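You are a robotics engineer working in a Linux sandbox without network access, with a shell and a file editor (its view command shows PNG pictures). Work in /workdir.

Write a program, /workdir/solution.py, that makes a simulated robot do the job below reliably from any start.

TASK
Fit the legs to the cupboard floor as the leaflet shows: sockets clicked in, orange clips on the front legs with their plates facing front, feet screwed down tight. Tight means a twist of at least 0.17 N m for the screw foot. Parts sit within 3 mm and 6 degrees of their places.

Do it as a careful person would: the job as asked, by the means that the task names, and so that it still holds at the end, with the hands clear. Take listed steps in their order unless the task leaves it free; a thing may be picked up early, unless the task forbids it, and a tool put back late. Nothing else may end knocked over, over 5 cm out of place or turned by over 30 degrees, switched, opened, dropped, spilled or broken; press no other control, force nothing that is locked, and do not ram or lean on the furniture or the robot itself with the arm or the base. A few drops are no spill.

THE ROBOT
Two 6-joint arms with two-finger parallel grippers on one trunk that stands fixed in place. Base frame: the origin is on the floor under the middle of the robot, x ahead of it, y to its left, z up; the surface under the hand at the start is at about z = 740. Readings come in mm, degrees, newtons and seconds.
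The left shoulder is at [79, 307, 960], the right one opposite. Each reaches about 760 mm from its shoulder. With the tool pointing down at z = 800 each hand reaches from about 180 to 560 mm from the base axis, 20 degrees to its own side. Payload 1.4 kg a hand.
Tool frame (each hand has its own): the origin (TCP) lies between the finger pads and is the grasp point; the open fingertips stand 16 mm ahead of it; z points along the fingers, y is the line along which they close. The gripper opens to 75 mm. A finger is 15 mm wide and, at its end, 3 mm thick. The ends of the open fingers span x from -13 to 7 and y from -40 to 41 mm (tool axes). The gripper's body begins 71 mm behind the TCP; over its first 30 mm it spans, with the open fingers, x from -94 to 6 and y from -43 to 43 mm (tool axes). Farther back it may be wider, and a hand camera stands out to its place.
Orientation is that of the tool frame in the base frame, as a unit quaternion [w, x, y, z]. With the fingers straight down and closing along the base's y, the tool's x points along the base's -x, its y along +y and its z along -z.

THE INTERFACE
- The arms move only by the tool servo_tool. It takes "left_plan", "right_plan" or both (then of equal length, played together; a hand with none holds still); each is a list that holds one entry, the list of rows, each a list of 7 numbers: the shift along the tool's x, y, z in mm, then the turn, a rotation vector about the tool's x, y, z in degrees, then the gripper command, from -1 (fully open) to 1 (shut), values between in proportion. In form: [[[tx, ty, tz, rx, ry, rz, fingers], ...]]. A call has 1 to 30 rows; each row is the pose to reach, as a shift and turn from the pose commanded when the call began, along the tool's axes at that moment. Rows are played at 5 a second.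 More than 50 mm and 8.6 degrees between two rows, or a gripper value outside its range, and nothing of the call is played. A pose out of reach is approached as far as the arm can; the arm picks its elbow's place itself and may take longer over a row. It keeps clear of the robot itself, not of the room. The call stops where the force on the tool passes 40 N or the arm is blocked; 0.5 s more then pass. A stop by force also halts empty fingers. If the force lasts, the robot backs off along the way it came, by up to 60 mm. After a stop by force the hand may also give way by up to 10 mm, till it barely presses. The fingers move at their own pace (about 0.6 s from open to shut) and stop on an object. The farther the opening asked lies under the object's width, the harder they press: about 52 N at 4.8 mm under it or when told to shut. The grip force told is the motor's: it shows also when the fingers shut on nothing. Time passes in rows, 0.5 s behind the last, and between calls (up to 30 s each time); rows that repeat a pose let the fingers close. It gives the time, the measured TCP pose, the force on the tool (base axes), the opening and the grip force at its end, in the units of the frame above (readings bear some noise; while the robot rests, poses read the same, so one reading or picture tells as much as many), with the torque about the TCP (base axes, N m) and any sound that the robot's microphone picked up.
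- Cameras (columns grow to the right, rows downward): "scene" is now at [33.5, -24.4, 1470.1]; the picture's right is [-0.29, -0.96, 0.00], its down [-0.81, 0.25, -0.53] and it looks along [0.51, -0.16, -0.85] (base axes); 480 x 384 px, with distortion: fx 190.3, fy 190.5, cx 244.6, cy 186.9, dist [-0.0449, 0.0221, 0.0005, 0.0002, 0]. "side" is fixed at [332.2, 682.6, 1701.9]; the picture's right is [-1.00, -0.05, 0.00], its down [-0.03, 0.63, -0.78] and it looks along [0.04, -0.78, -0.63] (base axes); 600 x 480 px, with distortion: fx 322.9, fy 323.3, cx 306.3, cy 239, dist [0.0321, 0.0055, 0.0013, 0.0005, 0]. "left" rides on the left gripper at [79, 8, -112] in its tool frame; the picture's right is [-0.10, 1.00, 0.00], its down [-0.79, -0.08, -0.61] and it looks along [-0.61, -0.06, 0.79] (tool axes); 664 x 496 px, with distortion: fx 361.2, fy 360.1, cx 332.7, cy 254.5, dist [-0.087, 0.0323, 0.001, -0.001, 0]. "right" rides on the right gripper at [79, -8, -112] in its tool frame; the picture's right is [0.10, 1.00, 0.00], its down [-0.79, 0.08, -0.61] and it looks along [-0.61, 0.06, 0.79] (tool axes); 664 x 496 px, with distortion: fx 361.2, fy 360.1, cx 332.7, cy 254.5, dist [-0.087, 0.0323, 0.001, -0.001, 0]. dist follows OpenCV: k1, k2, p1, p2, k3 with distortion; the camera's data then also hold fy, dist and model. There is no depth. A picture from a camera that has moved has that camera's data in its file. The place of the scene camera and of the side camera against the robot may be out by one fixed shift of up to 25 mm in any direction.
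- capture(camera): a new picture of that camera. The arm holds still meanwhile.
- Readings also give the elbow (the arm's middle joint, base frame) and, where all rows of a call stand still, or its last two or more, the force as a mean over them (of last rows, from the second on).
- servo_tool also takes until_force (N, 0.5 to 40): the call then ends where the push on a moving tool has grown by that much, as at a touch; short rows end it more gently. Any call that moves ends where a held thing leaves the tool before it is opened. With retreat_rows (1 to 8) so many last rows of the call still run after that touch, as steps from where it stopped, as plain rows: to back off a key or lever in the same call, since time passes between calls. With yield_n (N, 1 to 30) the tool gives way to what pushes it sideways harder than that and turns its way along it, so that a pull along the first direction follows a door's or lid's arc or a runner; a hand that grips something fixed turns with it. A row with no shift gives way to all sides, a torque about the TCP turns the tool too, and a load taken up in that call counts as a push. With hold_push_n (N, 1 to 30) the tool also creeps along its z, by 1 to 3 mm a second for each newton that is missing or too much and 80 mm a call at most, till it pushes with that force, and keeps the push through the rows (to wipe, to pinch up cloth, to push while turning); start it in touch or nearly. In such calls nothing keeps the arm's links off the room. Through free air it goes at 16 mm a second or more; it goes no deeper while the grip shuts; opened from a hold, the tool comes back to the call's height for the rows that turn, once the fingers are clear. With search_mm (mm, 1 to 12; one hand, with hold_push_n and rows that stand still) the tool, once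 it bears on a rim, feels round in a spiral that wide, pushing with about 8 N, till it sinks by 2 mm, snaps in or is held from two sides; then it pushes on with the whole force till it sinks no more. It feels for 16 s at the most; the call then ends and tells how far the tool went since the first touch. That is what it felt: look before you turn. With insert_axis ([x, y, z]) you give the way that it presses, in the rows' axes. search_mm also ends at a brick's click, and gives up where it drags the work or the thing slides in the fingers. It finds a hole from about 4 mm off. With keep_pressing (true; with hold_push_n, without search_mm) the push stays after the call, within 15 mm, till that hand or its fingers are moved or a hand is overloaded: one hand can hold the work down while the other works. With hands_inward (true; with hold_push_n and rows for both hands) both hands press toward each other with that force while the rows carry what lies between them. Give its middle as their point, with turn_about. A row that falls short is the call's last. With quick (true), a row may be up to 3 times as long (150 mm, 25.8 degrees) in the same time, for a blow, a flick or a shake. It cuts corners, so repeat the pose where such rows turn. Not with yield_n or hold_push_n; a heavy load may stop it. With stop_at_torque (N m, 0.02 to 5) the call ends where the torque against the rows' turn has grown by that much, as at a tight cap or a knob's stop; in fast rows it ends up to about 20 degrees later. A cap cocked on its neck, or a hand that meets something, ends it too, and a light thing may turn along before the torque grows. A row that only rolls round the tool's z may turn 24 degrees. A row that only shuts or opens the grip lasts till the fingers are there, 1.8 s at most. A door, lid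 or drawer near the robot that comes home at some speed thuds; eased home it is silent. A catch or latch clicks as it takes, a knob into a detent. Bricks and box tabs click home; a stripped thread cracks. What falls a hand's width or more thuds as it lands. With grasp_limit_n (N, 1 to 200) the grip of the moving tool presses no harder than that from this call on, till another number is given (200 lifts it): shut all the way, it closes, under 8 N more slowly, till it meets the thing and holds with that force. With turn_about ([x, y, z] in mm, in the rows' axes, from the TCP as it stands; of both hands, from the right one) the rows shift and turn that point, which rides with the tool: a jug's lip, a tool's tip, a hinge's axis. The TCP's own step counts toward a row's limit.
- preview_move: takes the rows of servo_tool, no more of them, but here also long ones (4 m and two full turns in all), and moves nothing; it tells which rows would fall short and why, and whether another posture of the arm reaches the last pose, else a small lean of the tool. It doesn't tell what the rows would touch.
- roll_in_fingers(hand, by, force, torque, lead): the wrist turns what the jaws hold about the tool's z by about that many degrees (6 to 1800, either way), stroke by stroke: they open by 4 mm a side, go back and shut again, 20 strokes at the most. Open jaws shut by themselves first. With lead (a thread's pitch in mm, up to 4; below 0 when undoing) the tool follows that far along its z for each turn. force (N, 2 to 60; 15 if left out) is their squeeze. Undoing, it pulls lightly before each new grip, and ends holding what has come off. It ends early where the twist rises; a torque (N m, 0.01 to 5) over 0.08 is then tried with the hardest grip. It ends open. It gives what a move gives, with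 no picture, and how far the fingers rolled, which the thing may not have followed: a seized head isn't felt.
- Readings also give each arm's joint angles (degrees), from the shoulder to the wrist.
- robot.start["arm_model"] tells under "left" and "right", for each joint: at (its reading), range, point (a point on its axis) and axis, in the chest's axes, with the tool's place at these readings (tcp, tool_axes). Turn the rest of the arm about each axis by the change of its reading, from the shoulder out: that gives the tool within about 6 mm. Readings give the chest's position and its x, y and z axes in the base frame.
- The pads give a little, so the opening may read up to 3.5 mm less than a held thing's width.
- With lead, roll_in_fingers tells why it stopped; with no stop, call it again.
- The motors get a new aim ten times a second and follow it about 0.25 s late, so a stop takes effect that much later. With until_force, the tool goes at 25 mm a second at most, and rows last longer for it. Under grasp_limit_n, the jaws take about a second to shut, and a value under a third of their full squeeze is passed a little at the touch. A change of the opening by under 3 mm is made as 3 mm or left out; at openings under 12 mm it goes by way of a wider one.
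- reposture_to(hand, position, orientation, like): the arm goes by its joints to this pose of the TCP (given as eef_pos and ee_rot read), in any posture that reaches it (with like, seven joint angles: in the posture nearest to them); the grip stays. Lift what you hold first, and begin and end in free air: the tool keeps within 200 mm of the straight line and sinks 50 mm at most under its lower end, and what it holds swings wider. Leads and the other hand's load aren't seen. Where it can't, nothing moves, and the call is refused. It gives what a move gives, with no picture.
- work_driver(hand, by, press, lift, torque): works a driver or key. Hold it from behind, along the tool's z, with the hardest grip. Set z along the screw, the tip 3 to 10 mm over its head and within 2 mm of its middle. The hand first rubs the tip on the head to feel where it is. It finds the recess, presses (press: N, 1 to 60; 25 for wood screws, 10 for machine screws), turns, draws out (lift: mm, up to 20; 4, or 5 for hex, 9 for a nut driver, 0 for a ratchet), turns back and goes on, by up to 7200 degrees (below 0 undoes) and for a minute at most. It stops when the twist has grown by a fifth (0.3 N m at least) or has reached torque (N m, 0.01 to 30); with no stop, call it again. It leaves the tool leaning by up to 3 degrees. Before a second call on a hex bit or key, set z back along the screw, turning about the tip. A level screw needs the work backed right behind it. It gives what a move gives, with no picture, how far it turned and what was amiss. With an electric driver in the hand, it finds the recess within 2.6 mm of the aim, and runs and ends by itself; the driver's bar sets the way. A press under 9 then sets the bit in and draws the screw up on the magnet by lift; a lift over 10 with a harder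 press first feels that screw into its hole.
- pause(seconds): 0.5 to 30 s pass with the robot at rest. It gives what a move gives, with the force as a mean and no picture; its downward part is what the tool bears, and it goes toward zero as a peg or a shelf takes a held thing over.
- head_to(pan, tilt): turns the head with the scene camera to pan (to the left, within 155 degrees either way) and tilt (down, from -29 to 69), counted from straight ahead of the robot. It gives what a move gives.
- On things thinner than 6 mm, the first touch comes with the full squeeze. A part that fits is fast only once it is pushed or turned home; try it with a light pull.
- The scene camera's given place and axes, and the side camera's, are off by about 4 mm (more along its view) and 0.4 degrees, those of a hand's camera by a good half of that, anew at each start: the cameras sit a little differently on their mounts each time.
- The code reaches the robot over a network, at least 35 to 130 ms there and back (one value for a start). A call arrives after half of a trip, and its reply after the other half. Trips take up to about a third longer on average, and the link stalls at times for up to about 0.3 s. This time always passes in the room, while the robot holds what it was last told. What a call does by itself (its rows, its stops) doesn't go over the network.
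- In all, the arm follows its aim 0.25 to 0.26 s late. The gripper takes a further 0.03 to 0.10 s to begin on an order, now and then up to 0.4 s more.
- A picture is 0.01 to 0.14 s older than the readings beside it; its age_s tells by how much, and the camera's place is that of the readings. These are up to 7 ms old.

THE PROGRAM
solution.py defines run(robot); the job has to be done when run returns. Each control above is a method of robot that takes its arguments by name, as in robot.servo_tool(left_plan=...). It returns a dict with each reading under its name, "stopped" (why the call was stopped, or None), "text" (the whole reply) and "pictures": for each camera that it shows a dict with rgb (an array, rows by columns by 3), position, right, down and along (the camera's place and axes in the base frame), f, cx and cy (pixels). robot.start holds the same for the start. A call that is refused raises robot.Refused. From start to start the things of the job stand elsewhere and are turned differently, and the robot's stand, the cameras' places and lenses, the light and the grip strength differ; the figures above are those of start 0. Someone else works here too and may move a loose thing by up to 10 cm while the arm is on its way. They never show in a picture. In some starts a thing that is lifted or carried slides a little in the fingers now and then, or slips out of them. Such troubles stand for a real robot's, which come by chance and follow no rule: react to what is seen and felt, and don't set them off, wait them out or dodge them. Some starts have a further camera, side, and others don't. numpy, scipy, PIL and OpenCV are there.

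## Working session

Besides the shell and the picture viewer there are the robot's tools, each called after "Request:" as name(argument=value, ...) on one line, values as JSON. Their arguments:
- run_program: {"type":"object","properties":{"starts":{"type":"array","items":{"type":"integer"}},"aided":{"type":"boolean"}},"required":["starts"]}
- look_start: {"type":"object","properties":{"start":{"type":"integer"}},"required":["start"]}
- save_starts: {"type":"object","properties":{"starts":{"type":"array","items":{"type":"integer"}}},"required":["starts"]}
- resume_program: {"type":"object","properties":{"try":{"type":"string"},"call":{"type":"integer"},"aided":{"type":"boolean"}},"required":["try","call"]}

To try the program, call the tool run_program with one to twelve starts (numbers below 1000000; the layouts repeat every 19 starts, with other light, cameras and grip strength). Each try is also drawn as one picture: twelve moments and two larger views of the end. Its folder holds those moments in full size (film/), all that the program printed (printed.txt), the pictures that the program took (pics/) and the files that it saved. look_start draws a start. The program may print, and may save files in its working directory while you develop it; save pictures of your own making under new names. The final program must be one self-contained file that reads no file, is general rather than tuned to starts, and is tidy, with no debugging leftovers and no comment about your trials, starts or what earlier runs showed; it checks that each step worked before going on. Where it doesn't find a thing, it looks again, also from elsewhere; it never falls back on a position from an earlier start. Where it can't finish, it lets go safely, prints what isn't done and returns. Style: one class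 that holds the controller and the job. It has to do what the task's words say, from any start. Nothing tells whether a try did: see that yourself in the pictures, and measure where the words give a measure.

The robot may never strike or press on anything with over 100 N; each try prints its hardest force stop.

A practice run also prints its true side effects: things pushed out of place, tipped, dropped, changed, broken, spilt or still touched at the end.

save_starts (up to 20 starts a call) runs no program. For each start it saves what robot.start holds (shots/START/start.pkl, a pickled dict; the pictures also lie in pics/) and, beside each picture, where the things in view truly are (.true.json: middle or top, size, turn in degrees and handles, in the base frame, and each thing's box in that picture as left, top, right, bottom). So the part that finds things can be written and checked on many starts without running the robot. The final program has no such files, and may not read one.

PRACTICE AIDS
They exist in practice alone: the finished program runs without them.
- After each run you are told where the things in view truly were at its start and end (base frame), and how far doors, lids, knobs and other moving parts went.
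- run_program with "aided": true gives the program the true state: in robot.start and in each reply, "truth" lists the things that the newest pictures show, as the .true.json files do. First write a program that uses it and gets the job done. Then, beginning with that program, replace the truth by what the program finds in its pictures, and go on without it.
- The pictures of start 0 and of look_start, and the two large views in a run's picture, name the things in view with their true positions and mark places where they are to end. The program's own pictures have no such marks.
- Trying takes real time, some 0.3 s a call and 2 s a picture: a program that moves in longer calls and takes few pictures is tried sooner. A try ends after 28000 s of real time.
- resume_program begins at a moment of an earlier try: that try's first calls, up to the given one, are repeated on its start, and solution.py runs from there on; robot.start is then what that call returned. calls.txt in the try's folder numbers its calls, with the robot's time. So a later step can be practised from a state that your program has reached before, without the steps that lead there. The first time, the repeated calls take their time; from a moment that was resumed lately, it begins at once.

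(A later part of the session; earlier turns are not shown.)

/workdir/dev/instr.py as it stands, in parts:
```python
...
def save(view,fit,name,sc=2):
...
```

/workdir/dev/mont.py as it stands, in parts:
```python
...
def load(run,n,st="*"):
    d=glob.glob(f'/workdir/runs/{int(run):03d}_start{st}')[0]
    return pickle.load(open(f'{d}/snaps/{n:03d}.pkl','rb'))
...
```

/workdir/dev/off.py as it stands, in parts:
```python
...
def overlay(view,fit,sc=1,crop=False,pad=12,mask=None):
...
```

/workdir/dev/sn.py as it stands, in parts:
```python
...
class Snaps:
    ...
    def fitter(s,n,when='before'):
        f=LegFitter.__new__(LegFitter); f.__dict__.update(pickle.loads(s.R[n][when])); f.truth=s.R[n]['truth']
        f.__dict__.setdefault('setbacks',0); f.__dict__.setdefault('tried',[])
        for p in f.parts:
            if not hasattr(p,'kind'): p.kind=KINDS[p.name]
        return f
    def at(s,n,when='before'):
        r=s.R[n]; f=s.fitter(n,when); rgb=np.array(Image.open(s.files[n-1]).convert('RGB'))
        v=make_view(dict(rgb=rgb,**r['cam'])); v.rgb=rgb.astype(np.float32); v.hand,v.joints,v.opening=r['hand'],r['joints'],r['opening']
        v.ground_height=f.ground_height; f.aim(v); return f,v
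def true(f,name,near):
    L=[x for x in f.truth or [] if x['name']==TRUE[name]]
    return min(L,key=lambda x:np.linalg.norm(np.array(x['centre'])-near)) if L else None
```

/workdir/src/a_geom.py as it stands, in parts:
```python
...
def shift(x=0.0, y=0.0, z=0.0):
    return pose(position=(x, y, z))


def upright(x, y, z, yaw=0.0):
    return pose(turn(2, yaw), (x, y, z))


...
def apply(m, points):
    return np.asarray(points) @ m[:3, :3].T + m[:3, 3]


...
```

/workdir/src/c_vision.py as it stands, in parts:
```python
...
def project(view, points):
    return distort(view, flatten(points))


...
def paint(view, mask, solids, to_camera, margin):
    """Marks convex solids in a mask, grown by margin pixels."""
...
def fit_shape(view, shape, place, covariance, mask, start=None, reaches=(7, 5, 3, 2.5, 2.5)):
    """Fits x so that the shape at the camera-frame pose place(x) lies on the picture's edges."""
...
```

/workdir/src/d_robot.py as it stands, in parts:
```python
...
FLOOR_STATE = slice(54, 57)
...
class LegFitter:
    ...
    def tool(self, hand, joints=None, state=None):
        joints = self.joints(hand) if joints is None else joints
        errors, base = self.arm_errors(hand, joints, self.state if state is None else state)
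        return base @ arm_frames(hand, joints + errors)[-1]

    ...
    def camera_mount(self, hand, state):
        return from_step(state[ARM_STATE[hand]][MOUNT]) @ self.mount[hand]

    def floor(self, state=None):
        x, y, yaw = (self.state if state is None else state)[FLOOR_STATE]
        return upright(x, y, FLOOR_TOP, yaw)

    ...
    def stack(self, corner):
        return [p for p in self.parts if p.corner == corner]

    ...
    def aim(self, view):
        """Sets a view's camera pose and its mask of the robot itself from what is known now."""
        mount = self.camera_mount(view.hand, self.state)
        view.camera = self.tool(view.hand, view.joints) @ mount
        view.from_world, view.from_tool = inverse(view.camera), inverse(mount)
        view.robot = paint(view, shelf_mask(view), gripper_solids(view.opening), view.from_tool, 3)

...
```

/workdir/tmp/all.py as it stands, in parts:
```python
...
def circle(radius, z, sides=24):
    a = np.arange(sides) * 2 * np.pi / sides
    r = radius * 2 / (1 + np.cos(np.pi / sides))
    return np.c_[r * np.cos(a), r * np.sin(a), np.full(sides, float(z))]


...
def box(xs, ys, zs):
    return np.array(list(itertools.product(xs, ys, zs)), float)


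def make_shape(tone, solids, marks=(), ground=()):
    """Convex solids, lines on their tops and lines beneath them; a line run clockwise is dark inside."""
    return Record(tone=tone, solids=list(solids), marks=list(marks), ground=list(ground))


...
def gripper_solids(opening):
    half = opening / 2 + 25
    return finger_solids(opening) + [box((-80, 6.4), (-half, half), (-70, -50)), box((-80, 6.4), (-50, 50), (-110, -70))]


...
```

```bash
cd /workdir && cat > tmp/t45.py <<'EOF'
exec(open('/workdir/dev/sn.py').read())
ims=[]
for run,st in ((18,20),(18,21),(18,23),(18,24),(18,27),(18,33),(16,1),(16,2),(16,8)):
    S=Snaps(run,st); out=[]
    for n in S.R:
        f=S.fitter(n,'after'); r=S.R[n]; cam=f.tool(r['hand'],r['joints'])@f.camera_mount(r['hand'],f.state)
        if cam[0,3]>150 or len(out)>4: continue
        f,v=S.at(n,'after'); y=cam[1,3]
        shape=make_shape('dark',[],[],[np.array([[0,-380-y,0],[-300,-380-y,0],[-300,380-y,0],[0,380-y,0.]])])
        mask=paint(v,v.robot*0,gripper_solids(v.opening),v.from_tool,3); base=v.from_world@shift(168,y,861)
        mask=paint(v,mask,[box((-300,200),(-900,-330),[861]),box((-300,200),(900,330),[861])],v.from_world,0)
        best=max((fit_shape(v,shape,lambda x:base@upright(x[0],0,0,x[1]),np.diag([15,2.])**2,mask,[s,0]) for s in(-12,-6,0,6,12)),key=lambda f:f.support)
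        fl=true(f,'floor',f.floor()[:3,3])
        if best.count>40 and fl:
            d=f.state[FLOOR_STATE]-[*fl['centre'][:2],fl['yaw']]; dx=d[0]-np.radians(d[2])*(y-f.state[55])
            out.append(f'{n}{v.hand[0]} {best.support:.2f} dx {best.x[0]:.1f} vs {dx:.1f}, {best.x[1]:.1f} vs {d[2]:.1f}')
            if len(out)==1: ims.append(overlay(v,best)[::2,::2])
    print(st,' | '.join(out))
while len(ims)%3: ims.append(ims[0]*0)
Image.fromarray(np.concatenate([np.concatenate(ims[i:i+3],1) for i in range(0,len(ims),3)])).save('tmp/a.png')
EOF
python3 tmp/t45.py | cut -c1-300
```

```text
20 36l 0.79 dx 0.6 vs -2.5, 0.0 vs 0.4 | 37l 0.59 dx -7.3 vs -2.9, -0.0 vs 0.4 | 42l 0.89 dx -1.2 vs -2.4, -0.0 vs 0.4 | 83r 0.67 dx -2.8 vs -0.7, 0.0 vs 0.1 | 84r 0.84 dx -6.4 vs -0.7, 0.1 vs 0.1
21 65r 0.12 dx -6.6 vs -2.5, -0.4 vs 0.2 | 66r 0.90 dx -7.8 vs -2.5, 0.3 vs 0.3 | 67r 0.10 dx 10.4 vs -2.9, -0.9 vs 0.4 | 128l 1.00 dx -0.1 vs -4.6, 0.0 vs 0.3 | 130l 0.94 dx -8.6 vs -3.2, 0.2 vs 0.2
23 57l 1.00 dx 0.4 vs 5.5, -1.0 vs -0.9 | 58l 0.23 dx 0.3 vs 5.5, -0.6 vs -0.9
24 59r 0.09 dx 4.9 vs 3.8, -0.1 vs -0.1
27 31l 0.36 dx -8.1 vs -6.2, 0.1 vs -1.0 | 32l 1.00 dx -12.1 vs -6.4, -0.8 vs -1.0 | 33l 0.52 dx -11.9 vs -6.4, -0.8 vs -0.9 | 42r 0.84 dx -10.2 vs -3.3, -0.7 vs -1.0 | 43r 0.85 dx -10.3 vs -3.3, -0.8 vs -1.0
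33 110r 1.00 dx -11.6 vs -4.5, -0.2 vs 0.3 | 111r 0.97 dx -12.3 vs -4.5, -0.2 vs 0.3 | 116l 0.91 dx -12.6 vs -4.5, -0.1 vs 0.3 | 128r 0.88 dx -12.7 vs -4.5, -0.1 vs 0.3 | 132l 0.91 dx -13.4 vs -4.6, -0.2 vs 0.3
1 57r 0.80 dx -6.6 vs -1.5, 0.2 vs -0.3 | 58r 0.82 dx -6.7 vs -1.4, 0.1 vs -0.3 | 59r 0.79 dx -5.6 vs -2.3, 0.1 vs -0.3 | 60r 0.86 dx -6.1 vs -1.1, 0.1 vs -0.3 | 61r 0.83 dx -6.3 vs -1.6, 0.2 vs -0.3
2 82r 0.97 dx -4.7 vs -2.5, 0.2 vs 0.4 | 83r 0.87 dx -5.5 vs -2.6, 0.3 vs 0.4 | 84r 0.94 dx -3.9 vs -2.4, 0.1 vs 0.3
8 46r 0.85 dx -8.9 vs -2.5, -1.0 vs -1.4 | 47r 0.23 dx -5.5 vs -2.3, 0.7 vs -1.4 | 48r 0.23 dx -7.1 vs -2.8, 0.6 vs -1.2 | 61r 0.99 dx -14.6 vs -10.2, -1.0 vs -1.3 | 62r 0.98 dx -13.8 vs -9.3, -1.1 vs -1.3
```

View /workdir/tmp/a.png

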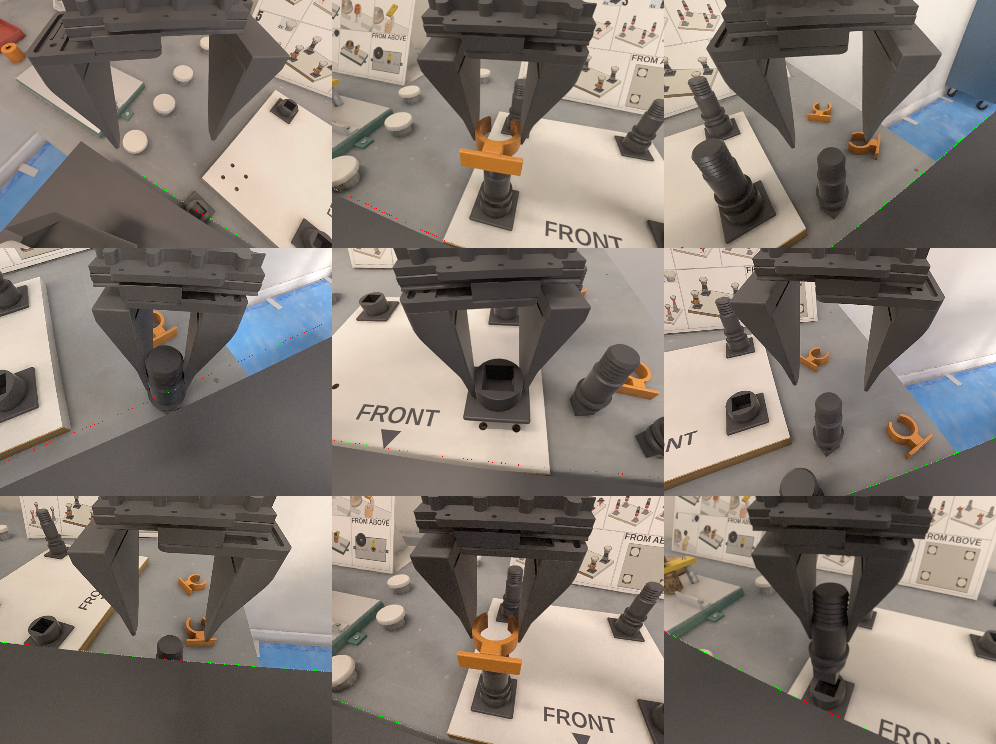

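```bash
cd /workdir && cat > tmp/t45.py <<'EOF'
exec(open('/workdir/dev/sn.py').read())
rows=[]
for run,st in ((18,20),(18,21),(18,23),(18,24),(18,27),(18,33),(16,1),(16,2),(16,8),(16,11),(16,13),(16,16)):
    S=Snaps(run,st); out=[]
    for n in S.R:
        f=S.fitter(n,'after'); r=S.R[n]; cam=f.tool(r['hand'],r['joints'])@f.camera_mount(r['hand'],f.state)
        if cam[0,3]>166 : continue
        f,v=S.at(n,'after'); y=cam[1,3]
        shape=make_shape('dark',[],[],[np.array([[0,-380-y,0],[-300,-380-y,0],[-300,380-y,0],[0,380-y,0.]])])
        mask=paint(v,v.robot*0,gripper_solids(v.opening),v.from_tool,3); base=v.from_world@shift(168,y,861)
        mask=paint(v,mask,[box((-300,200),(-900,-330),[861]),box((-300,200),(900,330),[861])],v.from_world,0)
        best=max((fit_shape(v,shape,lambda x:base@upright(x[0],0,0,x[1]),np.diag([15,2.])**2,mask,[s,0]) for s in(-18,-12,-6,0,6,12)),key=lambda f:f.support)
        fl=true(f,'floor',f.floor()[:3,3])
        if best.count>60 and fl and best.support>.8:
            d=f.state[FLOOR_STATE]-[*fl['centre'][:2],fl['yaw']]; dx=d[0]-np.radians(best.x[1])*(y-f.state[55])
            rows.append((st,(168+best.x[0]-cam[0,3])/(cam[2,3]-861),best.x[0]-dx,cam[2,3]))
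rows=np.array(rows); rows=rows[np.argsort(rows[:,1])]
for k in np.array_split(rows,12): print(np.round(np.median(k,0)[1:],2).tolist(),np.std(k[:,2]).round(1),set(k[:,0].astype(int).tolist()))
A=np.c_[np.ones(len(rows)),rows[:,1]]; print(np.linalg.lstsq(A,rows[:,2],rcond=None)[0]+[168,861])
EOF
python3 tmp/t45.py | cut -c1-300
```

```text
[-0.06, -5.28, 985.62] 0.1 {8}
[-0.04, -5.31, 992.73] 0.1 {8, 21}
[0.06, 6.5, 1115.74] 1.0 {21, 27, 13}
[0.09, 3.56, 991.35] 0.9 {20, 21}
[0.1, 2.37, 978.63] 1.2 {8, 33, 27, 20}
[0.13, -2.33, 987.54] 1.8 {2, 8, 13, 21, 27}
[0.16, -5.49, 1110.43] 0.2 {8, 2, 21}
[0.17, -5.53, 999.99] 0.3 {8, 1, 27, 21}
[0.23, -5.48, 973.81] 0.3 {1, 8, 20, 21, 23, 27}
[0.4, -6.04, 981.19] 0.6 {8, 33, 27, 23}
[0.52, -6.82, 971.35] 0.5 {33, 27, 1}
[0.59, -7.08, 971.04] 0.5 {1, 27}
[166.7 851.6]
```

```bash
cd /workdir && cat > tmp/t46.py <<'EOF'
exec(open('/workdir/dev/sn.py').read())
S=Snaps(18,21); f=S.fitter(19); ims=[]
for n in (15,17,128,130):
    g,v=S.at(n); 
    if n<19: g.state=f.state; g.aim(v)
    a=overlay(v,Record())[::-1,::-1].copy()
    near,far,edge=f.jig
    for z,col in((740,(255,0,0)),(760,(0,0,255))):
        for p in np.r_[np.linspace([near,edge,z],[far,edge,z],20),np.linspace([near,edge,z],[near,edge+190,z],20)]:
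            q=project(v,apply(v.from_world,p)); cv2.circle(a,tuple(np.rint(q).astype(int)),1,col,-1)
    ims.append(a[::-1,::-1])
Image.fromarray(np.concatenate([np.concatenate(ims[:2],1),np.concatenate(ims[2:],1)])).save('tmp/a.png')
EOF
python3 tmp/t46.py | cut -c1-300
```

```text
(no output)
```

View /workdir/tmp/a.png

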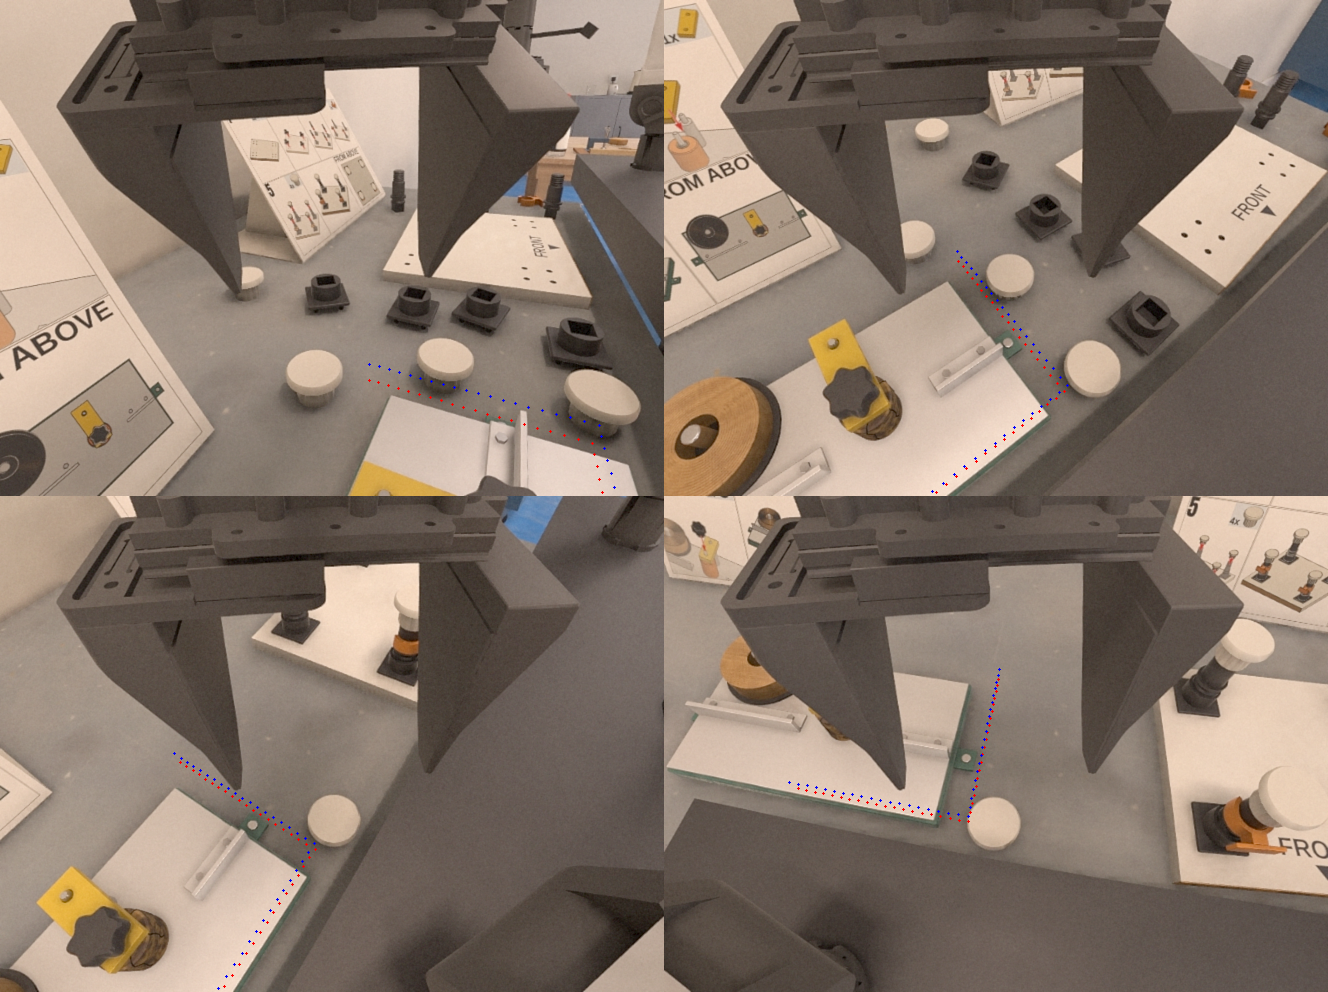

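```bash
cd /workdir && cat > tmp/t47.py <<'EOF'
import json,glob,numpy as np
for st in range(19):
    T={}
    for fn in glob.glob(f'/workdir/shots/{st}/pics/*.true.json'):
        for x in json.load(open(fn))['things']: T[x['name'],tuple(x['centre'])]=x
    L=list(T.values())
    if st==2:
        for x in L:
            if not any(k in x['name'] for k in('socket','cabinet','clip','foot')): print(x['name'],x['centre'],x['size'],x['yaw'],x['tilt'])
    g=lambda n:[(x['centre'][:2],x['yaw']) for x in L if n in x['name']]
    print(st,g('knob'),[(x['name'][:8],x['centre'][:2],x['yaw']) for x in L if 'leaflet' in x['name']],'feet',sorted([[round(v) for v in c] for c,_ in g('foot')]))
EOF
python3 tmp/t47.py | cut -c1-260
```

```text
0 [([386.0, 390.0], -90.0)] [] feet [[437, 151], [517, 264], [544, 156], [692, 97]]
1 [] [('cupboard', [693.0, 113.0], -85.0)] feet [[229, 395], [339, 394], [442, 402], [584, 397]]
cupboard floor [327.0, -108.0, 749.0] [300.0, 259.0, 18.0] -86.0 0
star knob [286.0, 390.0, 832.0] [36.0, 31.0, 23.0] -90.0 0
2 [([286.0, 390.0], -90.0)] [] feet [[210, 216], [333, 216], [436, 277], [606, 156]]
3 [([336.0, 390.0], -90.0)] [] feet [[264, 209], [351, 196], [522, 211], [680, 139]]
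4 [([286.0, 540.0], -90.0)] [] feet [[181, 341], [350, 387], [467, 439], [563, 321]]
5 [] [('cupboard', [639.0, -70.0], -89.0)] feet [[201, 301], [360, 317], [458, 382], [621, 296]]
6 [([386.0, 540.0], -90.0)] [] feet [[295, 359], [380, 332], [526, 420], [687, 404]]
7 [([286.0, 540.0], -90.0)] [] feet [[249, 349], [366, 379], [463, 431], [630, 310]]
8 [([286.0, 540.0], -90.0)] [] feet [[178, 315], [409, 383], [426, 300], [508, 426]]
9 [([386.0, 440.0], -90.0)] [] feet [[315, 232], [339, 303], [426, 245], [666, 223]]
10 [([386.0, 540.0], -90.0)] [] feet [[318, 337], [422, 344], [535, 388], [670, 330]]
11 [([386.0, 540.0], -90.0)] [] feet [[328, 310], [526, 377], [605, 396], [672, 277]]
12 [([336.0, 440.0], -90.0)] [] feet [[321, 235], [422, 270], [552, 208], [641, 234]]
13 [([336.0, 440.0], -90.0)] [] feet [[252, 251], [362, 263], [442, 262], [550, 260]]
14 [([286.0, 490.0], -90.0)] [] feet [[209, 304], [295, 302], [394, 318], [609, 253]]
15 [([336.0, 490.0], -90.0)] [] feet [[265, 321], [348, 294], [498, 309], [635, 307]]
16 [([436.0, 540.0], -90.0)] [] feet [[334, 321], [365, 387], [532, 363], [637, 354]]
17 [([286.0, 490.0], -90.0)] [] feet [[244, 289], [379, 306], [584, 209], [593, 350]]
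18 [([436.0, 490.0], -90.0)] [] feet [[359, 312], [448, 272], [509, 345], [598, 289]]
```

```bash
cd /workdir && cat > tmp/t48.py <<'EOF'
exec(open('/workdir/dev/sn.py').read())
# top-down mosaics of the table from the left hand's survey views
ims=[]
for run,st in ((18,21),(18,33),(16,16),(16,13)):
  S=Snaps(run,st); f=S.fitter(19)
  for n in (16,17):
    g,v=S.at(n); g.state=f.state; g.aim(v)
    X,Y=np.meshgrid(np.arange(800,150,-2.),np.arange(750,100,-2.),indexing='ij'); P=apply(v.from_world,np.stack([X,Y,X*0+740],-1)); px=project(v,P)
    a=cv2.remap(v.rgb.astype(np.uint8),px[...,0].astype(np.float32),px[...,1].astype(np.float32),cv2.INTER_LINEAR); a[P[...,2]<20]=0
    for x in range(200,800,100): a[(800-x)//2,::4]=(255,0,0)
    for y in range(200,750,100): a[::4,(750-y)//2]=(0,0,255)
    ims.append(a)
  print(st,f.jig)
Image.fromarray(np.concatenate([np.concatenate(ims[:4],1),np.concatenate(ims[4:],1)])).save('tmp/a.png')
EOF
python3 tmp/t48.py | cut -c1-300
```

```text
21 (np.float64(210.1758675177264), np.float64(395.1758675177264), np.float64(244.0040652182311))
33 (np.float64(196.17990921788072), np.float64(381.1799092178807), np.float64(345.9802147002467))
16 (np.float64(332.4226997366636), np.float64(524.5695141888613), np.float64(381.6527445610902))
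13 (np.float64(234.81149636179663), np.float64(422.1269548971137), np.float64(294.9787552602694))
```

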